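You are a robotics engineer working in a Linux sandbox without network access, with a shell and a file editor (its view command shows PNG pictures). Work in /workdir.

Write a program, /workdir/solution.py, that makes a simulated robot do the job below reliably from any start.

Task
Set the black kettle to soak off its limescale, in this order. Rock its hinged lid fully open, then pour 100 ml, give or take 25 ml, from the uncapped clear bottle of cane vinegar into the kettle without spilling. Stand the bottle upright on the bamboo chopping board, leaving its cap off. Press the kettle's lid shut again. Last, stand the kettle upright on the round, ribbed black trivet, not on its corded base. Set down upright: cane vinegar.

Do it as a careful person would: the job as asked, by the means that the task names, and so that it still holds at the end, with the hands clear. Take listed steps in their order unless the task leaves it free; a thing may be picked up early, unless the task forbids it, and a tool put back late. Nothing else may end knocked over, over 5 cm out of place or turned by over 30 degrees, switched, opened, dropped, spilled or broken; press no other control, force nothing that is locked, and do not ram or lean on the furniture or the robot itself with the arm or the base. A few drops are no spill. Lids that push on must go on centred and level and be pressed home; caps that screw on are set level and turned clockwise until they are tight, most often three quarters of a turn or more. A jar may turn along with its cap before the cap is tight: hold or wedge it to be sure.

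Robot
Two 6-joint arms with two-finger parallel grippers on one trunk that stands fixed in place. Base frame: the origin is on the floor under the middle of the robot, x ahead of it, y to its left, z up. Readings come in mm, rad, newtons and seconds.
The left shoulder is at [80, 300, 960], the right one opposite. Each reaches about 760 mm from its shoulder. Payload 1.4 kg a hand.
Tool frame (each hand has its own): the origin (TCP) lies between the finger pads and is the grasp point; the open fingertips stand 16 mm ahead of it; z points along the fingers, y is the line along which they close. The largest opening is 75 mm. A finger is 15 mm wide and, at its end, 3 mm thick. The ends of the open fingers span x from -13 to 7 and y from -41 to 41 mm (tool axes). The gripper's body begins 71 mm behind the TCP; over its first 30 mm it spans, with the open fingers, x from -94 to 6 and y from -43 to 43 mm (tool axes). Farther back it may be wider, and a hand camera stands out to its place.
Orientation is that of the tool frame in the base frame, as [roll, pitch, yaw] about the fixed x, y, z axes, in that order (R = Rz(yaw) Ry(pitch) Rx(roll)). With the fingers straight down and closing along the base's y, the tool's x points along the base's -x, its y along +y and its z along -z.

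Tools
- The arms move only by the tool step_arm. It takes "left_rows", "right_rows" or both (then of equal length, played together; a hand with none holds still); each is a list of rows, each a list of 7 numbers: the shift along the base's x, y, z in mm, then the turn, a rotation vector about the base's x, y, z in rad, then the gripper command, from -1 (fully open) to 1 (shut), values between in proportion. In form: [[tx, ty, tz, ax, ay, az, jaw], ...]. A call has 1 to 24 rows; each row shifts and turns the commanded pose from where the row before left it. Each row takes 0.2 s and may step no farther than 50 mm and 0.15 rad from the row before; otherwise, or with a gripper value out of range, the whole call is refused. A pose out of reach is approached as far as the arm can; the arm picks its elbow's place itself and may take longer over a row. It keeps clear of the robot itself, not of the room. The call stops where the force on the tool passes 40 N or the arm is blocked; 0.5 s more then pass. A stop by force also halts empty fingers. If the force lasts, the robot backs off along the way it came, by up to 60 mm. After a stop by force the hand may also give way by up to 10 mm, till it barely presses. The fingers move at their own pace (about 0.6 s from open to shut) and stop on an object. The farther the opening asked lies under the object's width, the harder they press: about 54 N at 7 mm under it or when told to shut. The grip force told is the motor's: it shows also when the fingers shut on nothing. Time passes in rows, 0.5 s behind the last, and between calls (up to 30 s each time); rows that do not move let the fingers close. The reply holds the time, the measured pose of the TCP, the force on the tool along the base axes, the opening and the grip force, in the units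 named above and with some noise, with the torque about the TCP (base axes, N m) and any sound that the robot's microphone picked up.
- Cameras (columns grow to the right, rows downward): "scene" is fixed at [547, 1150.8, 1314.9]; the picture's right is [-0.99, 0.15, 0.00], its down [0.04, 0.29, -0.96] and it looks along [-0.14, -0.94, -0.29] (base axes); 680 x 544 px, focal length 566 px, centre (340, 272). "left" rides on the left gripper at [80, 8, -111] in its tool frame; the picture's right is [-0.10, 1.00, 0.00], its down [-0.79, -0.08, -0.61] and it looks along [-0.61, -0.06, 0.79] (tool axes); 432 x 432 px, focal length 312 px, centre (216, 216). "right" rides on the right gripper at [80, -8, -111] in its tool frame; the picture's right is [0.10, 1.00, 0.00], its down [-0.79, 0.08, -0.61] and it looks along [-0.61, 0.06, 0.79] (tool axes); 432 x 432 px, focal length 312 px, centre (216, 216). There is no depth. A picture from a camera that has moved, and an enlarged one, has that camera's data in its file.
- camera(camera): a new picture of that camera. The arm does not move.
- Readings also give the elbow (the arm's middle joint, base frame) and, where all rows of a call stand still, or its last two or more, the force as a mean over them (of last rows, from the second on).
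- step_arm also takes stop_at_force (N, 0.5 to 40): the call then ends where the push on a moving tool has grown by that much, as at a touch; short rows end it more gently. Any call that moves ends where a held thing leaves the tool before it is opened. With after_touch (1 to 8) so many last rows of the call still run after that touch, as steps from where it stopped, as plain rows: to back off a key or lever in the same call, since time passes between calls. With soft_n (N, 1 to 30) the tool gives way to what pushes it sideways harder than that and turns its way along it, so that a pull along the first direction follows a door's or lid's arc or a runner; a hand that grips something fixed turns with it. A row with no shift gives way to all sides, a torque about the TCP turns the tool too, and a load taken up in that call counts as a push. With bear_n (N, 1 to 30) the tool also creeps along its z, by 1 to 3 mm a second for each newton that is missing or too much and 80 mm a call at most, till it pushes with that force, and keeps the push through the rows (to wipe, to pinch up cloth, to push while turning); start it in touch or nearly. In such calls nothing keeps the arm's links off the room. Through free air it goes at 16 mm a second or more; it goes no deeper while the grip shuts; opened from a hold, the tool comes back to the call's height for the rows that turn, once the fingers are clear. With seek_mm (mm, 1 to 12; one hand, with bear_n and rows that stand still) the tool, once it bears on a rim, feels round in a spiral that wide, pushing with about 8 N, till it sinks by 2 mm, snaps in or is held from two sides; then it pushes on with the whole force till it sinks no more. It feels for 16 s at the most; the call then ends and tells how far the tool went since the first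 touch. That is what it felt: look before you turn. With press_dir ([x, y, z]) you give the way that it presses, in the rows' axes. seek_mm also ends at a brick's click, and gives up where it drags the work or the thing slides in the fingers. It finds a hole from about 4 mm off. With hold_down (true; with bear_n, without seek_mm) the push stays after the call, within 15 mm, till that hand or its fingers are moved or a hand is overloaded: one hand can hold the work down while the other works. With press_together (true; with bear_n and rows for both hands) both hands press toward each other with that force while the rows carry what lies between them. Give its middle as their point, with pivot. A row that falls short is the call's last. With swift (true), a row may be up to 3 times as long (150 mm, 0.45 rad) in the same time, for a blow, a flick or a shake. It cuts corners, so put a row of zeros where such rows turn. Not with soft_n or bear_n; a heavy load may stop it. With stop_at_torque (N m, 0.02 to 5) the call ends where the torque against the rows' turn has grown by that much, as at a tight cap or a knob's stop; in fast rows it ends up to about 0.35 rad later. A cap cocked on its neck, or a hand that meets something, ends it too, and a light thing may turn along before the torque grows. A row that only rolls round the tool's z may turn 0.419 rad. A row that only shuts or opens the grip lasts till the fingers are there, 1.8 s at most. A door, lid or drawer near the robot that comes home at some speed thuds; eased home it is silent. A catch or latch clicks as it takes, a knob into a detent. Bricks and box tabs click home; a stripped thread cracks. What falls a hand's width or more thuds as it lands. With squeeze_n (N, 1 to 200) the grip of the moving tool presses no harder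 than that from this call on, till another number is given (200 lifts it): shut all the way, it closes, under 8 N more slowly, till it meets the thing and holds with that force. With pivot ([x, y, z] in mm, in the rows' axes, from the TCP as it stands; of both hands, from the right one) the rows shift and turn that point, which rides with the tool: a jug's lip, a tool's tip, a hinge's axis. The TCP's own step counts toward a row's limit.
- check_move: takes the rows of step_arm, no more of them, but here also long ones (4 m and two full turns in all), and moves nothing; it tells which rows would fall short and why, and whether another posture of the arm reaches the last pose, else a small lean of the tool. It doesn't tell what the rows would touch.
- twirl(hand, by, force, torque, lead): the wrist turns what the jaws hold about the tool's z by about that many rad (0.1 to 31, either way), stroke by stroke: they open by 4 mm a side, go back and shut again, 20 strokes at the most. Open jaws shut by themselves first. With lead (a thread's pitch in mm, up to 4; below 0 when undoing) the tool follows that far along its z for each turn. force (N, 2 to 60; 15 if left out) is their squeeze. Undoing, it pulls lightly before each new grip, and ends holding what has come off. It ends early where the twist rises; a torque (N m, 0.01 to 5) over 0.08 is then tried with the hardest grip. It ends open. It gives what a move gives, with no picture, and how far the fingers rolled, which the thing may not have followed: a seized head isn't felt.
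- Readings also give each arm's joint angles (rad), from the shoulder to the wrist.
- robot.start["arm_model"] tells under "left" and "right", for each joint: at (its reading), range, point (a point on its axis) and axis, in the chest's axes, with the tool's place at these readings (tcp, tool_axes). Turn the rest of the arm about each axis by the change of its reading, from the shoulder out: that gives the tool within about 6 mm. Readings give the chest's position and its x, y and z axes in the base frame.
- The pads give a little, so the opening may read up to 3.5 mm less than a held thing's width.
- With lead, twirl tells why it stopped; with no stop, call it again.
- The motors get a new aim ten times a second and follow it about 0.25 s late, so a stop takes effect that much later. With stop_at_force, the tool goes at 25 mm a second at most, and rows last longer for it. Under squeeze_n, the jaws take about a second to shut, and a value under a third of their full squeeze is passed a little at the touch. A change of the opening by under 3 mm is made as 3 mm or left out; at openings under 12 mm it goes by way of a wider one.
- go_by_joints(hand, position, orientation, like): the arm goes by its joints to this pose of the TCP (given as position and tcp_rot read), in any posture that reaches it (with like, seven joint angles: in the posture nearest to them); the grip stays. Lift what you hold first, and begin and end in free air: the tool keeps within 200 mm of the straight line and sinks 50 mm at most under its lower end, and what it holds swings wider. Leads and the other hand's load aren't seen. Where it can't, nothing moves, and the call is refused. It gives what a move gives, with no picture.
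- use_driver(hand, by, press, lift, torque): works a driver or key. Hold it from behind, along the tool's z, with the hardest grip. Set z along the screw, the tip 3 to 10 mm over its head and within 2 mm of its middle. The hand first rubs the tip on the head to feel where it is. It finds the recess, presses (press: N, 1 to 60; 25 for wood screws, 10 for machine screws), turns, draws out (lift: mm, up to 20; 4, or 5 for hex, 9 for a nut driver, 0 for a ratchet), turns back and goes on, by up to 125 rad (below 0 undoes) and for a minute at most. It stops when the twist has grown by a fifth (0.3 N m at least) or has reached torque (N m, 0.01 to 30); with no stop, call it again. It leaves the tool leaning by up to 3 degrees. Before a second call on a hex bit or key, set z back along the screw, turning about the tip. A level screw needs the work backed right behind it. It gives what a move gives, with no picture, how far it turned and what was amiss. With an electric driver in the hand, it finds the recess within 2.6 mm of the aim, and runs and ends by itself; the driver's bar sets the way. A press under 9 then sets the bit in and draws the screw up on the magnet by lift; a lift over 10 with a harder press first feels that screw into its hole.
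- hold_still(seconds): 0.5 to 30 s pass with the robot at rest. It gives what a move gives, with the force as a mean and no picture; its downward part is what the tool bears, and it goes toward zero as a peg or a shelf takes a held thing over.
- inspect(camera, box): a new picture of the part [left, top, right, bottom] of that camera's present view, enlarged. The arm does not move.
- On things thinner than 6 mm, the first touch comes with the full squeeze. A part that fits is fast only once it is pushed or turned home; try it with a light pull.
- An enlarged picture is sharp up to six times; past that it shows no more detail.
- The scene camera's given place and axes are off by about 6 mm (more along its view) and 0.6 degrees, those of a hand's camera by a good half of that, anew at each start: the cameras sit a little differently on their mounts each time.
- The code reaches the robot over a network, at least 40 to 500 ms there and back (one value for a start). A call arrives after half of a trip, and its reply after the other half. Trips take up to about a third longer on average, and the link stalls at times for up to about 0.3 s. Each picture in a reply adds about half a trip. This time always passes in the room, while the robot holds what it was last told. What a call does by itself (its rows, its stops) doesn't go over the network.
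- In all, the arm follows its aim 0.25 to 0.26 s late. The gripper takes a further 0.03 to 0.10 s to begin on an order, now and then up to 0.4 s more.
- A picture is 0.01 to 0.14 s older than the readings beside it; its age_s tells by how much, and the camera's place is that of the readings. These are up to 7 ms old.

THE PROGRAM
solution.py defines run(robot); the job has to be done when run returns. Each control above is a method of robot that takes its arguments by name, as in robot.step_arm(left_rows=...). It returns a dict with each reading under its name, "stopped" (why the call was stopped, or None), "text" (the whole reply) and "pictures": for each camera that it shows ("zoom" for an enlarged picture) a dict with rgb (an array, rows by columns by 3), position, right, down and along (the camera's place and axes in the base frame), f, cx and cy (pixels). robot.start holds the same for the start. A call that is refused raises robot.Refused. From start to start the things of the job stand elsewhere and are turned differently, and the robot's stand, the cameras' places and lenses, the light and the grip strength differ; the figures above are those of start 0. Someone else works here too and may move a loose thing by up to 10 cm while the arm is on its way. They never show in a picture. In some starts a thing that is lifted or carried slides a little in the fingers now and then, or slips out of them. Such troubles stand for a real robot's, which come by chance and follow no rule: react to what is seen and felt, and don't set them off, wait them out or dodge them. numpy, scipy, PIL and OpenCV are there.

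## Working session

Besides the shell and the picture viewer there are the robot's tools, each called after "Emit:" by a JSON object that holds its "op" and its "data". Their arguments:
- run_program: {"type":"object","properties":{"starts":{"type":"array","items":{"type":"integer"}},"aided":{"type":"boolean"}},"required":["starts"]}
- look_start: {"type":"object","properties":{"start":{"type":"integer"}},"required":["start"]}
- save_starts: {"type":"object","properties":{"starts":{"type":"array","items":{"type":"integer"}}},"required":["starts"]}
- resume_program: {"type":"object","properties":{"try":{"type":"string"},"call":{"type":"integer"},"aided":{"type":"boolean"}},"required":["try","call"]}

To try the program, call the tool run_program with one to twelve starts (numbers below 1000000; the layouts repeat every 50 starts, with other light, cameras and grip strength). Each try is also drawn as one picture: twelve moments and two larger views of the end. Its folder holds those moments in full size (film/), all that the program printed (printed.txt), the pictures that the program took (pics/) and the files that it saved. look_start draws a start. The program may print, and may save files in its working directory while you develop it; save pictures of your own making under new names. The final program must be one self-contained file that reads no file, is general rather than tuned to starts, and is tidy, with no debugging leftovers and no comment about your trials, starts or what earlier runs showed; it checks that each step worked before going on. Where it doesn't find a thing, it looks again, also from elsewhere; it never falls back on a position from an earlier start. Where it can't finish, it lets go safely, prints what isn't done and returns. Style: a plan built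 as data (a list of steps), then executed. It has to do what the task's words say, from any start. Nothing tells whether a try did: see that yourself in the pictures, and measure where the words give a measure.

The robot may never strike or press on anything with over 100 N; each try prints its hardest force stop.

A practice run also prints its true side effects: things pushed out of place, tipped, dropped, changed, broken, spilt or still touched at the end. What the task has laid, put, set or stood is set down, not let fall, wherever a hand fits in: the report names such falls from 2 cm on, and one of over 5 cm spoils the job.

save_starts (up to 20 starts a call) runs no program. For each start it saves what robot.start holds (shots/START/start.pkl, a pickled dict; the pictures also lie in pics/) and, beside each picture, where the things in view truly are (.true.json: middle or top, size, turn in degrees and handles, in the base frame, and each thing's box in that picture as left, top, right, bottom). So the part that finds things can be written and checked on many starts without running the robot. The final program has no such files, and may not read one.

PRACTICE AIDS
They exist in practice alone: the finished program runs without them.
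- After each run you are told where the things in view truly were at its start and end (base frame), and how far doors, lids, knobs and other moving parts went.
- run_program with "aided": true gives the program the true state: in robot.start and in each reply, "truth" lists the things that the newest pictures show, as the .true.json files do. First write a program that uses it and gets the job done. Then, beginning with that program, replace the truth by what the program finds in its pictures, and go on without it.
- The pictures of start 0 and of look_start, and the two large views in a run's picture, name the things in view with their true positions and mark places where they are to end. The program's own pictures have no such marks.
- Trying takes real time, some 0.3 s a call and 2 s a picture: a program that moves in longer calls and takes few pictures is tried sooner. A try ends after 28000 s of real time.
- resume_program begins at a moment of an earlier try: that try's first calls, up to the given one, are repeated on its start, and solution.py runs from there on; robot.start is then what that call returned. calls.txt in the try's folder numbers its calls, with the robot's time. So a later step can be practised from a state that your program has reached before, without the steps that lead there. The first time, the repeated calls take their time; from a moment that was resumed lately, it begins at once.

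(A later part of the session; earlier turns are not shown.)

```bash
cd /workdir && cat src/vis.py src/things.py
```

```text
# ---------------------------------------------------------------- pictures and model fitting

def frame(rot=np.eye(3), position=(0, 0, 0)):
    matrix = np.eye(4)
    matrix[:3, :3], matrix[:3, 3] = rot, position
    return matrix


def carry(matrix, points):
    return np.asarray(points) @ matrix[:3, :3].T + matrix[:3, 3]


def nudged(pose, step, about=(0, 0, 0)):
    """A pose shifted by step[:3] and turned by step[3:6] round one of its own points (world axes)."""
    rot, centre = turn(step[3:6]), carry(pose, about)
    return frame(rot, centre - rot @ centre + step[:3]) @ pose


def ring(radius, height, count=48, centre=(0, 0)):
    a = np.arange(count) * 2 * np.pi / count
    return np.c_[centre[0] + radius * np.cos(a), centre[1] + radius * np.sin(a), np.full(count, height)]


class Picture:
    """A picture with its camera; 'layers' holds the maps that edges and lines are sought in."""

    def __init__(self, data, hidden=None):
        self.rgb = data["rgb"]
        u, _, vt = np.linalg.svd(np.c_[data["right"], data["down"], data["along"]])
        self.pose = frame(u @ vt, data["position"])
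        self.f, self.centre = data["f"], np.array([data["cx"] - 0.5, data["cy"] - 0.5])
        self.seen = np.ones(self.rgb.shape[:2], np.float32) if hidden is None else 1 - hidden.astype(np.float32)
        light = self.rgb.astype(np.float32) + 14
        light /= light.mean((0, 1))
        self.light = light / cv2.GaussianBlur(light.mean(2), (0, 0), 14)[..., None]
        self.layers = {}

    def layer(self, name, blur):
        if (name, blur) not in self.layers:
            mixes = {"grey": (1, 1, 1), "blue": (-5.5, -0.5, 4.5), "glass": (4, -5, 4), "wood": (3, 0, -3)}
            self.layers[name, blur] = cv2.GaussianBlur(self.light @ np.float32(mixes[name]) / 3, (0, 0), blur)
        return self.layers[name, blur]

    def pixels(self, local):
        return self.centre + self.f * local[..., :2] / np.maximum(local[..., 2:], 5.0)

    def project(self, points):
        return self.pixels(carry(np.linalg.inv(self.pose), points))

    def on_level(self, pixels, height):
        rays = np.c_[(np.atleast_2d(pixels) - self.centre) / self.f, np.ones(len(np.atleast_2d(pixels)))]
        rays = rays @ self.pose[:3, :3].T
        return self.pose[:3, 3] + rays * ((height - self.pose[2, 3]) / rays[:, 2:])


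def sample(image, pixels, border=cv2.BORDER_REPLICATE):
    flat = np.ascontiguousarray(pixels, np.float32).reshape(-1, 2)
    padded = np.zeros((len(flat) // 512 + 1, 512, 2), np.float32)
    padded.reshape(-1, 2)[:len(flat)] = flat
    values = cv2.remap(image, padded, None, cv2.INTER_LINEAR, borderMode=border)
    return values.reshape(-1, *image.shape[2:])[:len(flat)].reshape(*pixels.shape[:-1], *image.shape[2:])


def outline(parts, local_of, step):
    """Points on the joint outline of convex parts: (point, a point farther along it, part number).

    The outside lies to the same side of each pair. local_of takes a part's points to camera axes.
    """
    hulls, found = [], []
    for k, part in enumerate(parts):
        local = local_of(part)
        flat = (1000 * local[:, :2] / np.maximum(local[:, 2:], 5.0)).astype(np.float32)
        order = cv2.convexHull(flat, returnPoints=False)[:, 0]
        hulls.append(flat[order])
        corners = part[np.r_[order, order[0]]]
        run = np.r_[0, np.cumsum(np.linalg.norm(np.diff(corners, axis=0), axis=1))]
        at = np.arange(step[k] / 2, run[-1], step[k])
        pair = [np.stack([np.interp(at + d, run, c, period=run[-1]) for c in corners.T], 1) for d in (0, 1.0, -1.0)]
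        found.append(np.c_[pair[0], pair[0] + (pair[1] - pair[2]) / 2, np.full(len(at), k)])
    found = np.vstack(found)
    local = local_of(found[:, :3])
    flat, keep = 1000 * local[:, :2] / np.maximum(local[:, 2:], 5.0), local[:, 2] > 30
    for k, hull in enumerate(hulls):
        side = np.roll(hull, -1, 0) - hull
        side /= np.linalg.norm(side, axis=1, keepdims=True) + 1e-9
        offset = flat[:, None] - hull
        depth = (side[:, 0] * offset[..., 1] - side[:, 1] * offset[..., 0]).min(1)
        keep &= (found[:, 6] == k) | (depth < -200 / local[:, 2])
    return found[keep, :3], found[keep, 3:6], found[keep, 6].astype(int)


class Marks:
    """Model points to be matched: each is an edge (width 0) or a line of some width (mm) in a layer."""

    def __init__(self, points, onward, layer="grey", width=0.0, contrast=0.5, moving=None, signed=True, weight=1.0):
        self.points, self.onward, self.layer, self.width, self.contrast = points, onward, layer, width, contrast
        self.signed, self.weight = signed, weight
        self.moving = np.zeros(len(points), bool) if moving is None else moving


def evidence(picture, marks, pixels, normals, width, blur):
    """How well each pixel shows the mark: 1 for the expected contrast or more, 0 for none."""
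    image = picture.layer(marks.layer, blur)
    if marks.width:
        out = normals * (0.5 * width + 1.2 * blur + 0.4)
        middle = sample(image, pixels)
        rise = np.minimum(middle - sample(image, pixels + out), middle - sample(image, pixels - out))
    else:
        out = normals * (1.2 * blur)
        rise = sample(image, pixels + out) - sample(image, pixels - out)
    return (rise if marks.signed else np.abs(rise)) / marks.contrast


def placed(picture, marks, to_camera):
    """Pixels, normals and pixels per mm of marks; to_camera holds the fixed and the moving part's transform."""
    both = np.stack([marks.points, marks.onward])
    local = np.where(marks.moving[:, None], carry(to_camera[1], both), carry(to_camera[0], both))
    here, there = picture.pixels(local)
    along = there - here
    along /= np.linalg.norm(along, axis=1, keepdims=True) + 1e-9
    return here, np.c_[along[:, 1], -along[:, 0]], picture.f / np.maximum(local[0, :, 2], 5.0)


def fit(sightings, start, spread, reaches=(6, 4, 2.5, 1.5, 1.5)):
    """Least-squares fit of parameters to pictures, with a Gaussian prior round zero.

    A sighting is (picture, marks_of, pose_of): pose_of(x) gives the thing's transforms to the camera, and
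    marks_of(transforms) its marks. Returns the parameters, the share of marks matched in each picture,
    and the parameters' covariance. Reaches are in thousandths of a radian times five, or pixels if more.
    """
    x, spread = np.array(start, float), np.asarray(spread, float)
    for reach in reaches:
        matches, shares = [], []
        for picture, marks_of, pose_of in sightings:
            to_camera, hits, tried = pose_of(x), 0, 0
            for marks in marks_of(to_camera):
                if not len(marks.points):
                    continue
                pixels, normals, scale = placed(picture, marks, to_camera)
                span = max(2.0, reach * np.median(scale))
                shifts = np.linspace(-span, span, 2 * int(np.ceil(span * 2)) + 1)
                probes = pixels[:, None] + shifts[:, None] * normals[:, None]
                seen = sample(picture.seen, probes, cv2.BORDER_CONSTANT) > 0.99
                score = seen * evidence(picture, marks, probes, normals[:, None],
                                        (marks.width * scale)[:, None, None], 0.9)
                peak = np.zeros_like(score)
                peak[:, 1:-1] = (score[:, 1:-1] >= score[:, :-2]) & (score[:, 1:-1] > score[:, 2:]) & seen[:, 2:] & seen[:, :-2]
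                best = np.argmax(peak * np.tanh(np.maximum(score, 0)) * (1 - 0.5 * (shifts / span) ** 2), 1)
                best, rows = np.clip(best, 1, len(shifts) - 2), np.arange(len(best))
                a, b, c = (score[rows, best + d] for d in (-1, 0, 1))
                offset = shifts[best] + (shifts[1] - shifts[0]) * np.clip(0.5 * (a - c) / (a - 2 * b + c - 1e-9), -1, 1)
                weight = peak[rows, best] * np.clip(b, 0, 1) * (b > 0.25)
                tried += seen[:, len(shifts) // 2].sum()
                hits += ((weight > 0) & (np.abs(offset) < np.maximum(1.2, 1.3 * scale))).sum()
                matches.append((picture, marks, pose_of, pixels + offset[:, None] * normals, normals, weight,
                                span, np.hypot(0.6, 0.6 * scale)))
            shares.append(hits / max(tried, 25))

        def misses(x):
            poses = {id(m[2]): None for m in matches}
            for m in matches:
                if poses[id(m[2])] is None:
                    poses[id(m[2])] = m[2](x)
            return np.concatenate([((placed(m[0], m[1], poses[id(m[2])])[0] - m[3]) * m[4]).sum(1) for m in matches])

        if not matches:
            return x, [0.0] * len(sightings), np.diag(spread ** 2)
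        weight, noise = np.concatenate([m[5] for m in matches]), np.concatenate([m[7] for m in matches])
        span = np.concatenate([np.full(len(m[5]), m[6]) for m in matches])
        miss = misses(x)
        slopes = np.stack([(misses(x + 0.01 * d) - miss) * 100 for d in np.diag(spread)], 1)
        step = np.zeros(len(x))
        for width in (1.0, 0.6, 0.4, 0.3):
            w = weight / noise ** 2 / (1 + ((miss + slopes @ step) / np.maximum(width * span, 0.6)) ** 2) ** 2
            normal = slopes.T @ (slopes * w[:, None]) + np.eye(len(x))
            step = -np.linalg.solve(normal, slopes.T @ (w * miss) + x / spread)
        x = x + step * spread
    return x, shares, np.linalg.inv(normal) * np.outer(spread, spread)


def scan(picture, all_marks, to_camera, changes, blur):
    """The mean evidence for a thing's marks under each of many rigid changes, given in the camera's axes."""
    scores = []
    for marks in (marks for marks in all_marks if len(marks.points)):
        _, normals, scale = placed(picture, marks, to_camera)
        local = np.where(marks.moving[:, None], carry(to_camera[1], marks.points), carry(to_camera[0], marks.points))
        parts = []
        for part in np.array_split(changes.astype(np.float32), len(changes) // 2000 + 1):
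            pixels = picture.pixels(local.astype(np.float32) @ part[:, :3, :3].transpose(0, 2, 1) + part[:, None, :3, 3])
            seen = sample(picture.seen, pixels, cv2.BORDER_CONSTANT)
            found = np.tanh(evidence(picture, marks, pixels, normals, (marks.width * scale)[:, None], blur))
            parts.append((seen * np.maximum(found, -0.3)).mean(1) / (0.5 + 0.5 * seen.mean(1)))
        scores.append(np.concatenate(parts))
    return np.average(scores, 0, [marks.weight for marks in all_marks if len(marks.points)])


# ---------------------------------------------------------------- the things of the job

COUNTER = 900.0
HINGE, KNOB, LID_OPEN = np.array([58.0, 0, 199]), np.array([-16.0, 0, 222]), np.radians(82)
HANDLE = np.array([[55, 0, 178], [96, 0, 182.3], [111.3, 0, 176], [120.6, 0, 162], [122.6, 0, 139],
                   [127, 0, 70], [121.4, 0, 55], [109.6, 0, 46], [70, 0, 35]])
SWITCH = heading(np.radians(-61.5))
RIM, LIP, LEDGE = 196.0, 203.0, 18.0
RIB_PITCH = 20.4


def lid_frame(angle):
    return nudged(np.eye(4), np.r_[0, 0, 0, 0, angle, 0], HINGE)


def turned_part(*profile, count=48, centre=(0, 0)):
    return np.vstack([ring(radius, height, count, centre) for radius, height in profile])


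class Thing:
    """Something that stands on the counter. Its origin is the middle of its foot; 'pose' is where it was last seen."""

    name, middle, size, grain, least_share, has_front = "", 0.0, 0.0, 0.0, 0.0, False

    def __init__(self):
        self.pose, self.lid, self.share, self.slack = None, 0.0, 0.0, 40.0

    def place(self):
        return self.pose[:3, 3]

    def yaw(self):
        return np.arctan2(self.pose[1, 0], self.pose[0, 0])

    def moved(self, x):
        return nudged(self.pose, np.r_[x[0], x[1], 0, 0, 0, x[2]])

    def seen_from(self, camera, x=np.zeros(4)):
        fixed = np.linalg.inv(camera) @ self.moved(x)
        return fixed, fixed @ lid_frame(self.lid + x[3])

    def genuine(self, picture, camera, x):
        return True

    def posts(self):
        """Upright cylinders that enclose the thing: x, y, top, radius."""
        own = np.array(self.own_posts(), float)
        return np.c_[carry(self.pose, own[:, :3]), own[:, 3]]


class Kettle(Thing):
    """Its x axis points to the handle, where the lid's hinge is too."""

    name, middle, size, grain, least_share, has_front = "kettle", 135.0, 190.0, 6.0, 0.45, True

    def __init__(self):
        super().__init__()
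        k = np.arange(160) + 0.5
        height, a = 1 - k / 80, k * np.pi * (3 - 5 ** 0.5)
        ball = 11.2 * np.c_[np.sqrt(1 - height ** 2) * np.cos(a), np.sqrt(1 - height ** 2) * np.sin(a), height]
        pot = turned_part((76, 0), (78.4, 2.5), (78.6, 14), (73.9, 65), (69.4, 105), (58.6, 195), count=64)
        spout = np.array([[-82.3, 2, 195], [-82.3, -2, 195], [-53, 27, 195], [-53, -27, 195], [-63, 0, 161],
                          [-56, 22, 170], [-56, -22, 170]])
        lever = np.array([SWITCH * r + np.cross(Z, SWITCH) * s + Z * z
                          for r in (95, 119) for s in (-11, 11) for z in (19.5, 25.5)])
        dome = turned_part((58.6, 197.5), (58.6, 200.8), (50, 204.4), (23, 208.4), (8, 210.3))
        dome[:, 0] = np.maximum(dome[:, 0], -38)
        cap = turned_part((7, 217), (11.5, 219), (12.5, 222), (11.4, 224.8), (7, 226.7), count=24, centre=KNOB[:2])
        stem = turned_part((5.1, 207), (5.1, 219), count=16, centre=KNOB[:2])
        self.body = [pot, spout, lever] + [np.vstack([a + ball, b + ball]) for a, b in zip(HANDLE, HANDLE[1:])]
        self.cover = [dome, cap, stem]

    def marks(self, to_camera):
        swing = np.linalg.inv(to_camera[0]) @ to_camera[1]
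        parts = self.body + [carry(swing, part) for part in self.cover]
        steps = [5.0, 3.5, 3.0] + [5.0] * (len(self.body) - 3) + [4.0, 2.0, 2.0]
        points, onward, part = outline(parts, lambda p: carry(to_camera[0], p), steps)
        moving, back = part >= len(self.body), np.linalg.inv(swing)
        points[moving], onward[moving] = carry(back, points[moving]), carry(back, onward[moving])
        return [Marks(points, onward, moving=moving)]

    def round_marks(self, to_camera):
        points, onward, _ = outline([self.body[0]], lambda p: carry(to_camera[0], p), [7.0])
        return [Marks(points, onward)]

    def own_posts(self):
        lid = carry(lid_frame(self.lid), np.vstack([ring(46, 204, 10), [[0, 0, 205]]]))
        return [[0, 0, 200, 62], [0, 0, 150, 69], [0, 0, 80, 78], [-68, 0, 196, 15], [75, 0, 192, 12],
                [98, 0, 193, 12], [118, 0, 178, 13], [126, 0, 135, 12], [*(107 * SWITCH[:2]), 27, 17],
                [*carry(lid_frame(self.lid), KNOB + 5 * Z), 12], *[[*(p + 13 * np.sin(self.lid) * Z), 13] for p in lid]]


class Bottle(Thing):
    """Clear glass: known by the tint of its outline, the label's blue stripes and the white ring on its neck."""

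    name, middle, size, grain, least_share = "bottle", 100.0, 135.0, 3.0, 0.45

    def __init__(self):
        super().__init__()
        self.parts = [turned_part((26, 0), (29, 4), (29, 116), (27.2, 126), (22.9, 140), (13.7, 166)),
                      turned_part((13.1, 160), (13.1, LIP))]

    def marks(self, to_camera):
        points, onward, _ = outline(self.parts, lambda p: carry(to_camera[0], p), [3.5, 3.5])
        label = (points[:, 2] > 25) & (points[:, 2] < 105)
        glass = ~label & (np.abs(points[:, 2] - 183) > 5)
        found = [Marks(points[glass], onward[glass], "glass", contrast=0.14),
                 Marks(points[label][::2], onward[label][::2], contrast=0.35, signed=False, weight=0.4)]
        eye = np.linalg.inv(to_camera[0])[:3, 3]
        for radius, height, layer, width, contrast, arcs in ((29.2, 98.8, "blue", 3.4, 0.45, (0, np.pi)),
                                                             (29.2, 31.4, "blue", 3.4, 0.45, (0,)),
                                                             (15.8, 183.0, "grey", 2.5, 0.3, (0,))):
            a = np.concatenate([arc + np.linspace(-1.15, 1.15, 17) for arc in arcs]) + np.arctan2(eye[1], eye[0])
            arc, ahead = (np.c_[radius * np.cos(b), radius * np.sin(b), np.full(len(a), height)] for b in (a, a + 0.03))
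            found.append(Marks(arc, ahead, layer, width, contrast, weight=len(arcs) * 0.8))
        return found

    round_marks = marks

    def own_posts(self):
        return [[0, 0, 135, 29], [0, 0, 160, 23], [0, 0, LIP, 16]]


class Trivet(Thing):
    """A dark ring, told from the kettle's corded base by its ribs."""

    name, middle, size, grain, least_share = "trivet", 12.0, 130.0, 5.0, 0.45

    def marks(self, to_camera):
        hoop = turned_part((87.5, 10), (90, 12), (90, 16), (87.5, LEDGE), count=64)
        points, onward, _ = outline([hoop], lambda p: carry(to_camera[0], p), [5.0])
        return [Marks(points, onward, contrast=0.4)]

    round_marks = marks

    def genuine(self, picture, camera, x):
        grid = np.mgrid[-64:65:2, -64:65:2].reshape(2, -1).T.astype(float)
        grid = grid[np.hypot(*grid.T) < 64]
        pixels = picture.pixels(carry(self.seen_from(camera, x)[0], np.c_[grid, np.full(len(grid), 15.0)]))
        grey = sample(picture.layer("grey", 0.6), pixels)
        across = np.array([heading(a)[:2] for a in np.arange(0, np.pi, 0.04)])
        waves = np.exp(2j * np.pi * (across @ grid.T) / RIB_PITCH)
        self.ribs = 2 * np.abs((waves - waves.mean(1, keepdims=True)) @ grey).max() / len(grid)
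        return self.ribs > 0.08

    def own_posts(self):
        return [[0, 0, LEDGE, 90]]
```

```bash
cd /workdir && cat src/eyes.py src/dev4.py res.py
```

```text
# ---------------------------------------------------------------- looking

WORK_AREA = ((320, 840), (-480, 330))
BOARD_SIZE = (460, 372)
FINGER = np.array([[-50.6, 39.9, -35.2], [-18.5, 37.9, 1.7], [-5.6, 37.8, 15.8], [6.2, 38.2, 16.6],
                   [4.8, 41.0, 14.2], [5.0, 45.4, -11.3], [5.8, 57.4, -41.7]])

# The joints' readings are off in ways that turn the hand more than they shift it, and by some play besides.
OFFSET_MODES = np.radians([[0, 1.9, -2.4, 2.4, 0, 0], [-0.9, 0, 0, 0, 1.7, 0], [0, 0, 0, 0, 0, 2.5]])
JOINT_PLAY = np.radians([0.3, 0.3, 0.4, 0.6, 0.6, 0.5])


def match(sights, camera_of, start, spread, reaches):
    """Fit a camera (six numbers) and the things it shows (x, y, yaw and lid of each) to (picture, thing) pairs."""
    def sighting(k, picture, thing):
        return picture, thing.marks, lambda x: thing.seen_from(camera_of(x[:6]), x[6 + 4 * k:10 + 4 * k])
    return fit([sighting(k, *sight) for k, sight in enumerate(sights)], start, np.maximum(spread, 1e-4), reaches)


def search(picture, camera, thing, level):
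    """The likeliest poses of a thing within the work area, the best first."""
    (x0, x1), (y0, y1) = WORK_AREA
    places = np.mgrid[x0:x1:thing.grain, y0:y1:thing.grain].reshape(2, -1).T
    poses = np.tile(np.eye(4), (len(places), 1, 1))
    poses[:, :3, :3] = Rotation.from_rotvec(np.outer(np.arctan2(*(camera[:2, 3] - places).T[::-1]), Z)).as_matrix()
    poses[:, :2, 3], poses[:, 2, 3] = places, level
    to_camera = np.linalg.inv(camera) @ poses
    model = to_camera[np.argmin(np.linalg.norm(places - places.mean(0), axis=1))]
    scores = scan(picture, thing.round_marks((model, model)), (model, model), to_camera @ np.linalg.inv(model),
                  0.4 * thing.grain)
    for _ in range(5):
        best = np.argmax(scores)
        yield poses[best]
        scores[np.linalg.norm(places - places[best], axis=1) < 60] = -1


def likeliest(picture, camera, thing, guesses):
    """Of some changes to a thing (x, y, yaw, lid), those whose outline the picture bears out most come first."""
    shifts = np.array([frame(position=(u, v, 0)) for u in (-2.5, 0, 2.5) for v in (-2.5, 0, 2.5)])
    scores = []
    for guess in guesses:
        to_camera = thing.seen_from(camera, guess)
        marks = thing.marks(to_camera)
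        blur = np.clip(1.8 * picture.f / to_camera[0][2, 3], 1, 4).round()
        scores.append((scan(picture, marks, to_camera, shifts, blur).max() - 0.4) * len(marks[0].points))
    return np.asarray(guesses)[np.argsort(scores)[::-1]]


class SceneCamera:
    """The fixed camera: it finds things anywhere on the counter, to a centimetre or two."""

    def __init__(self, link):
        self.link = link
        self.whole = Picture(link.state["pictures"]["scene"])
        self.pose = self.whole.pose

    def zoom(self, points):
        pixels = self.whole.pixels(carry(np.linalg.inv(self.pose), points))
        size = np.array(self.whole.rgb.shape[1::-1])
        low = np.clip(pixels.min(0), 0, size - 20)
        box = np.r_[low, np.clip(pixels.max(0), low + 20, size)]
        return Picture(self.link.call("inspect", camera="scene", box=[int(v) for v in box])["pictures"]["zoom"])

    def close_up(self, thing):
        corners = np.array([(s, 0, t) for s in (-1, 1) for t in (-1, 1)]) * thing.size
        return self.zoom(thing.place() + thing.middle * Z + corners)

    def confirm(self, thing, picture=None, slack=30.0):
        """Look where a thing is thought to be; if it is there, correct its pose and return the picture."""
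        picture = picture or self.close_up(thing)
        turning = np.array([0.25, 0.1]) * thing.has_front
        spread = np.r_[2, 2, 4, 0.0005, 0.0005, 0.0005, slack, slack, turning]
        span = np.arange(-slack, slack + 1, 0.7 * thing.grain)
        guesses = [np.array([u, v, 0, 0]) for u in span for v in span]
        here = thing.seen_from(self.pose)
        changes = np.array([frame(position=self.pose[:3, :3].T @ guess[:3]) for guess in guesses])
        scores = scan(picture, thing.marks(here), here, changes, 0.7 * thing.grain)
        x, (share,), _ = match([(picture, thing)], lambda x: nudged(self.pose, x),
                               np.r_[np.zeros(6), guesses[np.argmax(scores)]], spread, (8, 5, 3, 2, 1.5))
        if share < thing.least_share or not thing.genuine(picture, self.pose, x[6:]):
            return None
        thing.pose, thing.lid, thing.share = thing.moved(x[6:]), thing.lid + x[9], share
        return picture

    def find(self, thing, wide, level=COUNTER):
        """Search the work area for a thing. Returns a close picture of it, or None."""
        for pose in search(wide, self.pose, thing, level):
            thing.pose, rivals = pose, [(pose, thing.lid)]
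            picture = self.close_up(thing)
            if thing.has_front:
                guesses = [(0, 0, yaw, lid - thing.lid) for yaw in np.arange(0, 6.28, 0.25) for lid in (0, LID_OPEN)]
                rivals = [(thing.moved(x), thing.lid + x[3]) for x in likeliest(picture, self.pose, thing, guesses)[:3]]
            found = []
            for thing.pose, thing.lid in rivals:
                if self.confirm(thing, picture, 18.0):
                    count = len(thing.marks(thing.seen_from(self.pose))[0].points)
                    found.append(((thing.share - 0.5) * count, thing.pose, thing.lid))
            if found:
                _, thing.pose, thing.lid = max(found, key=lambda rival: rival[0])
                return picture
        return None

    def free_spot(self, near):
        """A place on the chopping board with bare wood all round it, or None."""
        picture = Picture(self.link.call("camera", camera="scene")["pictures"]["scene"])
        level, cell, best = COUNTER + LEDGE, 4.0, (0.12, None, None)
        to_camera = np.linalg.inv(self.pose)
        colours = cv2.GaussianBlur(np.log(picture.rgb.astype(np.float32) + 8), (0, 0), 1)
        plain = sample(colours, picture.pixels(carry(to_camera, np.mgrid[400:800:10, -400:200:10, level:level + 1].reshape(3, -1).T)))
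        red, green, blue = (colours - np.median(plain[plain[:, 1] > np.median(plain[:, 1])], 0)).transpose(2, 0, 1)
        wood = ((red - blue > 0.09) & (red - green > 0.03) & (red > -0.5)).astype(np.float32)
        u, v = np.mgrid[-520:520:cell, -520:520:cell]
        sizes = [tuple(int((side + rim) / cell) | 1 for side in BOARD_SIZE) for rim in (-48, 0, 48)]
        for yaw in np.arange(0, np.pi, np.pi / 60):
            places = u[..., None] * heading(yaw) + v[..., None] * heading(yaw + np.pi / 2) + (580, 380, level)
            bare = sample(wood, picture.pixels(carry(to_camera, places)), cv2.BORDER_CONSTANT)
            core, whole, wider = (cv2.boxFilter(bare, -1, size, normalize=False, borderType=cv2.BORDER_CONSTANT) for size in sizes)
            scores = (2 * whole - core - wider) / (np.prod(sizes[1]) - np.prod(sizes[0]))
            i, j = np.unravel_index(np.argmax(scores), scores.shape)
            if scores[i, j] > best[0]:
                on_board = (np.abs(v - v[i, j]) < BOARD_SIZE[0] / 2 - 20) & (np.abs(u - u[i, j]) < BOARD_SIZE[1] / 2 - 20)
                best = scores[i, j], places, ((bare > 0.5) & on_board).astype(np.uint8)
        _, places, bare = best
        if places is None:
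            return None
        room = cell * cv2.distanceTransform(cv2.medianBlur(bare, 7), cv2.DIST_L2, 5)
        scores = np.minimum(room, 70) - 0.12 * np.linalg.norm(places - near, axis=2)
        i, j = np.unravel_index(np.argmax(scores), scores.shape)
        self.link.note("spot", picture, to_camera, places, bare, room[i, j], places[i, j], best[0])
        return places[i, j] if room[i, j] > 36 else None

    def wide(self):
        return self.zoom([(x, y, z) for x in WORK_AREA[0] for y in WORK_AREA[1] for z in (COUNTER, COUNTER + 260)])

    def calibrate(self, sights):
        """Things of known size, and of known place once a hand has seen them, show how the camera truly points."""
        spread = np.concatenate([[4, 4, 4, 0.007, 0.007, 0.007]] + [[t.slack, t.slack, 0.1 * t.has_front, 0] for _, t in sights])
        given = self.whole.pose
        start = np.r_[(self.pose - given)[:3, 3], rotvec(self.pose[:3, :3] @ given[:3, :3].T), np.zeros(4 * len(sights))]
        x, _, _ = match(sights, lambda x: nudged(given, x), start, spread, (5, 4, 3, 2, 1.5, 1.2))
        self.pose = nudged(given, x[:6])
        for k, (_, thing) in enumerate(sights):
            thing.pose = thing.moved(x[6 + 4 * k:])


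class HandCamera:
    """The camera on a gripper: it shows where a thing is from the fingers, and how the hand truly points."""

    def __init__(self, link, arm):
        self.link, self.arm, self.looks = link, arm, 0
        side = 1 if arm.hand == "left" else -1
        right, along = unit([-0.0975 * side, 0.9952, 0]), np.array([-0.6093, -0.0597 * side, 0.7907])
        along = unit(along - right * (along @ right))
        self.mount = frame(np.c_[right, np.cross(along, right), along], [80.3, 8 * side, -110.8])

    def shoot(self):
        return self.link.call("camera", camera=self.arm.hand)["pictures"][self.arm.hand]

    def calibrate(self, shots):
        """The open fingers' outlines show how the camera sits on its mount."""
        run = np.r_[0, np.cumsum(np.linalg.norm(np.diff(FINGER, axis=0), axis=1))]
        a, b = (np.stack([np.interp(np.arange(0.5, run[-1] - 1, 1.5) + d, run, c) for c in FINGER.T], 1) for d in (0, 0.5))
        marks = Marks(np.vstack([a, a * (1, -1, 1)]), np.vstack([b, (2 * a - b) * (1, -1, 1)]))
        sightings = [(Picture(shot), lambda _: [marks], lambda x: [np.linalg.inv(nudged(self.mount, x))] * 2) for shot in shots]
        x, shares, _ = fit(sightings, np.zeros(6), [2.5, 2.5, 2.5, 0.004, 0.004, 0.004], (7, 5, 3, 2, 1.5, 1))
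        if max(shares) > 0.5:
            self.mount = nudged(self.mount, x)

    def take(self):
        """A picture in which the gripper's own parts count as unseen."""
        picture = Picture(self.shoot())
        finger = np.vstack([FINGER, [[6, 66, -60], [-60, 66, -70], [-60, 40, -45]]])
        finger = finger + Y * (self.arm.reading("finger_gap") - 75) / 2
        hidden = np.zeros(picture.seen.shape, np.uint8)
        for part in (finger, finger * (1, -1, 1), [[8, -90, -64], [8, 90, -64], [-90, 90, -80], [-90, -90, -80]]):
            cv2.fillPoly(hidden, [picture.pixels(carry(np.linalg.inv(self.mount), part)).round().astype(np.int32)], 1)
        picture.seen = 1 - cv2.dilate(hidden, np.ones((9, 9))).astype(np.float32)
        return picture

    def look(self, thing, slack, twist=0.1, swing=0.03):
        """Correct a thing's pose and the arm's offsets from a picture. Slack (mm), twist and swing (rad) are the
        doubts about the thing's place, yaw and lid."""
        arm, picture = self.arm, self.take()
        doubt = 0.3 if self.looks else 1.0
        modes = np.linalg.cholesky(doubt ** 2 * OFFSET_MODES.T @ OFFSET_MODES + np.diag(JOINT_PLAY ** 2))
        camera = arm.pose() @ self.mount
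        here = thing.seen_from(camera)
        middle = carry(here[0], thing.middle * Z)
        span = np.linspace(-1, 1, 29) * (0.03 + 0.08 * doubt + 2 * slack / middle[2])
        steps = np.array([(*(depth * unit(middle)), u, v, roll) for u in span for v in span
                          for roll in np.array([-0.05, 0, 0.05]) * doubt for depth in (-1.3 * slack, 0, 1.3 * slack)])
        changes = np.tile(np.eye(4), (len(steps), 1, 1))
        changes[:, :3, :3], changes[:, :3, 3] = Rotation.from_rotvec(steps[:, 3:]).as_matrix(), steps[:, :3]
        best = changes[np.argmax(scan(picture, thing.marks(here), here, changes, 2.0))]
        spread = np.r_[np.ones(6), slack, slack, np.array([twist, swing]) * thing.has_front + 1e-4]

        def camera_of(x):
            return arm.pose(modes @ x) @ self.mount

        def off_best(x):
            corners = np.array([[0, 0, 0], [0, 0, 2 * thing.middle], [60, 0, thing.middle], [0, 60, thing.middle]])
            miss = carry(thing.seen_from(camera_of(x[:6]), x[6:])[0], corners) - carry(best @ here[0], corners)
            return np.r_[(miss / (1, 1, 6)).ravel(), x / spread]

        start = least_squares(off_best, np.zeros(10), x_scale=spread, max_nfev=8).x
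        x, (share,), _ = match([(picture, thing)], camera_of, start, spread, (7, 6, 4, 3, 2, 1.5, 1.2))
        self.link.note("look", picture, thing.seen_from(camera_of(x[:6]), x[6:]), thing, x / spread, share)
        if share < thing.least_share or np.abs(x / spread).max() > 5:
            raise Trouble(f"the {thing.name} is not where it was last seen")
        arm.correct(modes @ x[:6])
        thing.pose, thing.lid, thing.slack = thing.moved(x[6:]), thing.lid + x[9], 3.0
        self.looks += 1
        return picture

import pickle, traceback
def kaxis(T): return np.array(T['kettle']['centre'][:2])-28*heading(np.radians(T['kettle']['yaw']))[:2]
class Link:
    def __init__(s, robot):
        s.robot = robot; s.state = robot.start; s.log = [('start', {}, dict(robot.start), {})]; s.n = 0; s.ims = []; s.job=None; s.aided='truth' in robot.start and robot.start['truth'] is not None
    def call(s, name, **kw):
        r = getattr(s.robot, name)(**kw); s.n += 1
        if 'left_position' in r: s.state = r
        if r.get('stopped') or 'out of reach' in r['text']: print('  !!', s.n, r.get('stopped') or 'out of reach')
        if 'heard' in r['text']: print('  heard', s.n, [l for l in r['text'].split('\n') if 'heard' in l])
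        s.log.append((name, kw, dict(r), {}))
        return r
    def mark(s, tag=''):
        j=s.job; st={'job':{k:v for k,v in j.__dict__.items() if k not in ('link','scene','left','right','eyes','kettle','trivet','bottle','things')}}
        for k in ('left','right','kettle','trivet','bottle'): st[k]={a:b for a,b in getattr(j,k).__dict__.items() if a not in ('link','body','cover','parts')}
        for a,e in j.eyes.items(): st['eye'+a.hand]={k:v for k,v in e.__dict__.items() if k not in ('link','arm')}
        st['scene']={'pose':j.scene.pose}; w=dict(s.first); w['rgb']=w['rgb'].shape; st['whole']=w
        s.log[-1][3]['state']=pickle.dumps(st); print('MARK', s.n, 't', s.state['t'], tag)
    def save(s):
        out = []
        for name, kw, r, cmd in s.log:
            r = dict(r); r['pictures'] = {c: {k: (cv2.imencode('.png', v)[1] if k == 'rgb' else v) for k, v in p.items()} for c, p in (r.get('pictures') or {}).items()}
            out.append((name, kw, r, cmd))
        pickle.dump(out, open('log.pkl', 'wb'))
    def truth(s):
        T = {}
        for _, _, r, _ in s.log:
            for x in r.get('truth') or []: T[x['name'] + ('_top' if 'top' in x else '')] = x
        return T
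    def err(s,t):
        T=s.truth(); k={'bottle':'cane vinegar bottle'}.get(t.name,t.name)
        if k not in T: return ''
        c=kaxis(T) if k=='kettle' else T[k]['centre'][:2]
        return f"err {(t.place()[:2]-c).round()} tilt {T[k]['tilt']}"+(' yaw %.0f lid %.0f/%s'%(np.degrees(wrap(t.yaw()-np.radians(T[k]['yaw']))),np.degrees(t.lid),T.get('kettle lid',{}).get('now')) if k=='kettle' else '')
    def overlay(s,pic,tc,thing):
        im=cv2.resize((255*(pic.rgb/255.)**.75).astype(np.uint8),None,fx=1.5,fy=1.5,interpolation=cv2.INTER_CUBIC)
        for m,c in zip(thing.marks(tc),[(255,0,0),(255,128,0),(255,255,0),(255,255,0),(255,0,255)]):
            if len(m.points):
                for p in placed(pic,m,tc)[0]: cv2.circle(im,tuple(int(round(v)) for v in np.clip((p+.5)*1.5-.5,-999,2999)),1,c,-1)
        cv2.imwrite('o%03d_%s.jpg'%(s.n,thing.name),im[:,:,::-1])
    def peek(s,P,half=150):
        s.job.scene.zoom(np.asarray(P)+np.array([(a,0,b) for a in (-1,1) for b in (-1,1)])*half)
    def note(s,tag,*a):
        if tag=='look':
            pic,tc,t,x,share=a; s.overlay(pic,tc,t); old=t.pose,t.lid
            print('   look',s.n,t.name,'share %.2f'%share,'x',x.round(1),s.err(t))
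        elif tag=='survey':
            for p,t in a[0]: print('   survey',t.name,'%.2f'%t.share,t.place().round(),s.err(t)); s.overlay(p,t.seen_from(s.job.scene.pose),t)
        elif tag in ('pinch','down','carry'):
            say(a[0],tag)
            if PEEK: s.peek(a[0].pose()[:3,3]-(0 if tag=='pinch' else 50)*Z,100 if tag=='pinch' else 190); print('     ',*[t.name+' '+s.err(t) for t in (s.job.kettle,s.job.bottle)])
        elif tag=='weigh':
            g,pn,F=a; W=(g[:,1:4]/pn[1:4]); m=(W[0::2]+W[1::2])/2
            print('   weigh',s.n,'joints',m.mean(0),'sd',m.std(0,ddof=1),'band',(W[0::2]-W[1::2]).mean(0)/2,'F %.2f'%np.mean(F))
        elif tag=='tip':
            arm,held,tilt,short=a; say(arm,'tip %.1f short %.2f'%(tilt,short))
            if PEEK: s.peek(s.job.kettle.place()+Z*230,170); print('     true',s.truth().get('cane vinegar bottle'),carry(arm.pose()@held,101.5*Z))
        elif tag=='spot': print('   spot',a[-2].round(),'room %.0f score %.2f'%(a[-3],a[-1]))
        else: print('  ',tag,*[np.round(v,3) if isinstance(v,(float,np.ndarray)) else v for v in a])
def say(a, tag=''):
    e = a.pose(); g = a.goal
    print('  ',a.link.n, tag, 't', a.link.state['t'], 'p', e[:3, 3].round(), 'off', (e - g)[:3, 3].round(1), np.degrees(rotvec(e[:3, :3] @ g[:3, :3].T)).round(1), 'lag %.0f' % apart(a.read(), a.order)[0], 'gap', a.reading('finger_gap'),'ofs',np.degrees(a.offsets).round(1))
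PEEK=True
def run(robot):
    np.set_printoptions(precision=2, suppress=True, linewidth=220)
    d = Link(robot); st=pickle.loads(STATE) if 'STATE' in globals() else None
    if st: w=st['whole']; w['rgb']=np.zeros(w['rgb'],np.uint8); d.state=dict(d.state,pictures={'scene':w})
    d.first=d.state['pictures']['scene']; j=d.job=Job(d)
    if st:
        j.__dict__.update(st['job']); j.scene.__dict__.update(st['scene'])
        for k in ('left','right','kettle','trivet','bottle'): getattr(j,k).__dict__.update(st[k])
        for a,e in j.eyes.items(): e.__dict__.update(st['eye'+a.hand])
    try: main(d, j)
    except Exception: traceback.print_exc(file=__import__('sys').stdout)
    finally: d.save()
import pickle,sys
L=pickle.load(open(f'/workdir/runs/{sys.argv[1]}/log.pkl','rb'))
print('STATE=',repr(L[int(sys.argv[2])][3]['state']))
```

```bash
cd /workdir && wc runs/022_start1/printed.txt && grep -n -i -E "weigh|poured|tip|MARK|carry|down|pinch|spill" runs/022_start1/printed.txt | cut -c1-420 | head -90; ls runs/022_start1 | head -20
```

```text
  88 1554 7953 runs/022_start1/printed.txt
1:MARK 7 t 13.7 get_ready
5:MARK 11 t 13.7 survey
9:   23 pinch t 28.5 p [ 506. -257. 1123.] off [ 0.7  0.9 -1.9] [0.2 0.2 0.1] lag 2 gap 22.6 ofs [ 0.3  1.2 -0.7  1.7 -0.5 -0.4]
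14:   38 pinch t 50.2 p [ 500. -225. 1125.] off [ 1.3 -0.3  0.3] [ 0.1 -0.   0.1] lag 3 gap 22.6 ofs [ 0.5  0.8 -0.4  1.4 -2.3 -0.5]
17:MARK 43 t 59.2 turn_kettle
20:   54 pinch t 73.8 p [ 516. -210. 1120.] off [ 0.6  0.4 -2.8] [-0.1  0.3  0.1] lag 1 gap 22.9 ofs [ 0.5  1.3 -1.   2.2 -2.4 -1.2]
23:MARK 60 t 81.7 open_lid
25:   weigh 74 joints [ 0.19  0.41 -0.03] sd [0.13 0.31 0.15] band [1.87 1.33 0.42] F -1.10
26:MARK 75 t 118.3 weigh_empty_hand
30:   89 pinch t 137.5 p [ 669.  141. 1079.] off [ 0.5 -0.3  0.7] [ 0.  -0.1 -0. ] lag 3 gap 27.1 ofs [-0.2 -3.7  4.6 -4.7  0.3  0.7]
32:   97 down t 148.3 p [ 500.   21. 1090.] off [-0.2 -0.4 -5.5] [-0.2 -0.7 -0. ] lag 6 gap 27.1 ofs [-0.2 -3.7  4.6 -4.7  0.3  0.7]
35:MARK 102 t 157.2 bottle_to_trivet
39:   114 pinch t 172.1 p [ 496.   14. 1015.] off [-0.5  0.8 -2.3] [-0.1  0.4  0.2] lag 2 gap 56.7 ofs [ 0.5  1.7 -1.5  3.2 -2.4 -0.4]
41:   weigh 132 joints [2.28 2.1  2.13] sd [0.17 0.31 0.1 ] band [2.05 0.92 0.5 ] F -2.29
42:   137 tip 91.9 short -0.28 t 221.8 p [ 489. -107. 1169.] off [-1.1 -0.9  8.4] [ 0.2 -0.5 -0.2] lag 11 gap 56.5 ofs [ 0.5  1.7 -1.5  3.2 -2.4 -0.4]
44:   weigh 149 joints [ 1.1  -0.3   1.49] sd [0.15 0.33 0.05] band [1.96 1.26 0.45] F -1.56
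45:   poured 2.018 0.766 92.201 -3.799
46:   153 down t 251.3 p [ 498.   14. 1015.] off [ 1.1  0.9 -2.8] [ 0.7 -0.9 -0.1] lag 19 gap 56.4 ofs [ 0.5  1.7 -1.5  3.2 -2.4 -0.4]
49:MARK 158 t 260.4 pour
54:   171 pinch t 279.6 p [ 504.   24. 1098.] off [ 1.3 -0.3  2.4] [-0.2 -0.4 -0.2] lag 2 gap 26.8 ofs [-0.4 -3.8  4.1 -4.9  0.4  0.7]
56:   180 down t 292.0 p [ 666.  328. 1102.] off [4.3 0.7 6.4] [ 0.  -2.7  0.1] lag 21 gap 26.8 ofs [-0.4 -3.8  4.1 -4.9  0.4  0.7]
59:MARK 185 t 300.5 bottle_to_board
63:   195 pinch t 316.1 p [ 534. -295. 1176.] off [0.2 0.8 0.7] [ 0.1 -0.1 -0.1] lag 5 gap 22.9 ofs [ 0.3  1.2 -1.6  2.8 -1.1 -0. ]
67:MARK 203 t 327.6 shut_lid
71:   219 pinch t 347.9 p [ 559. -335. 1036.] off [ 2.5  0.4 -0.1] [-0.3 -0.5  0.5] lag 10 gap 22.9 ofs [ 0.3  1.1 -1.1  2.5 -1.5 -0.5]
79:    getattr(j,step)(); d.mark(step)
calls.txt
film
film.png
log.pkl
o011_bottle.jpg
o011_kettle.jpg
o011_trivet.jpg
o013_kettle.jpg
o015_kettle.jpg
o018_kettle.jpg
o028_kettle.jpg
o030_kettle.jpg
o033_kettle.jpg
o043_kettle.jpg
o045_kettle.jpg
o049_kettle.jpg
o060_kettle.jpg
o063_trivet.jpg
o077_bottle.jpg
o079_bottle.jpg
```

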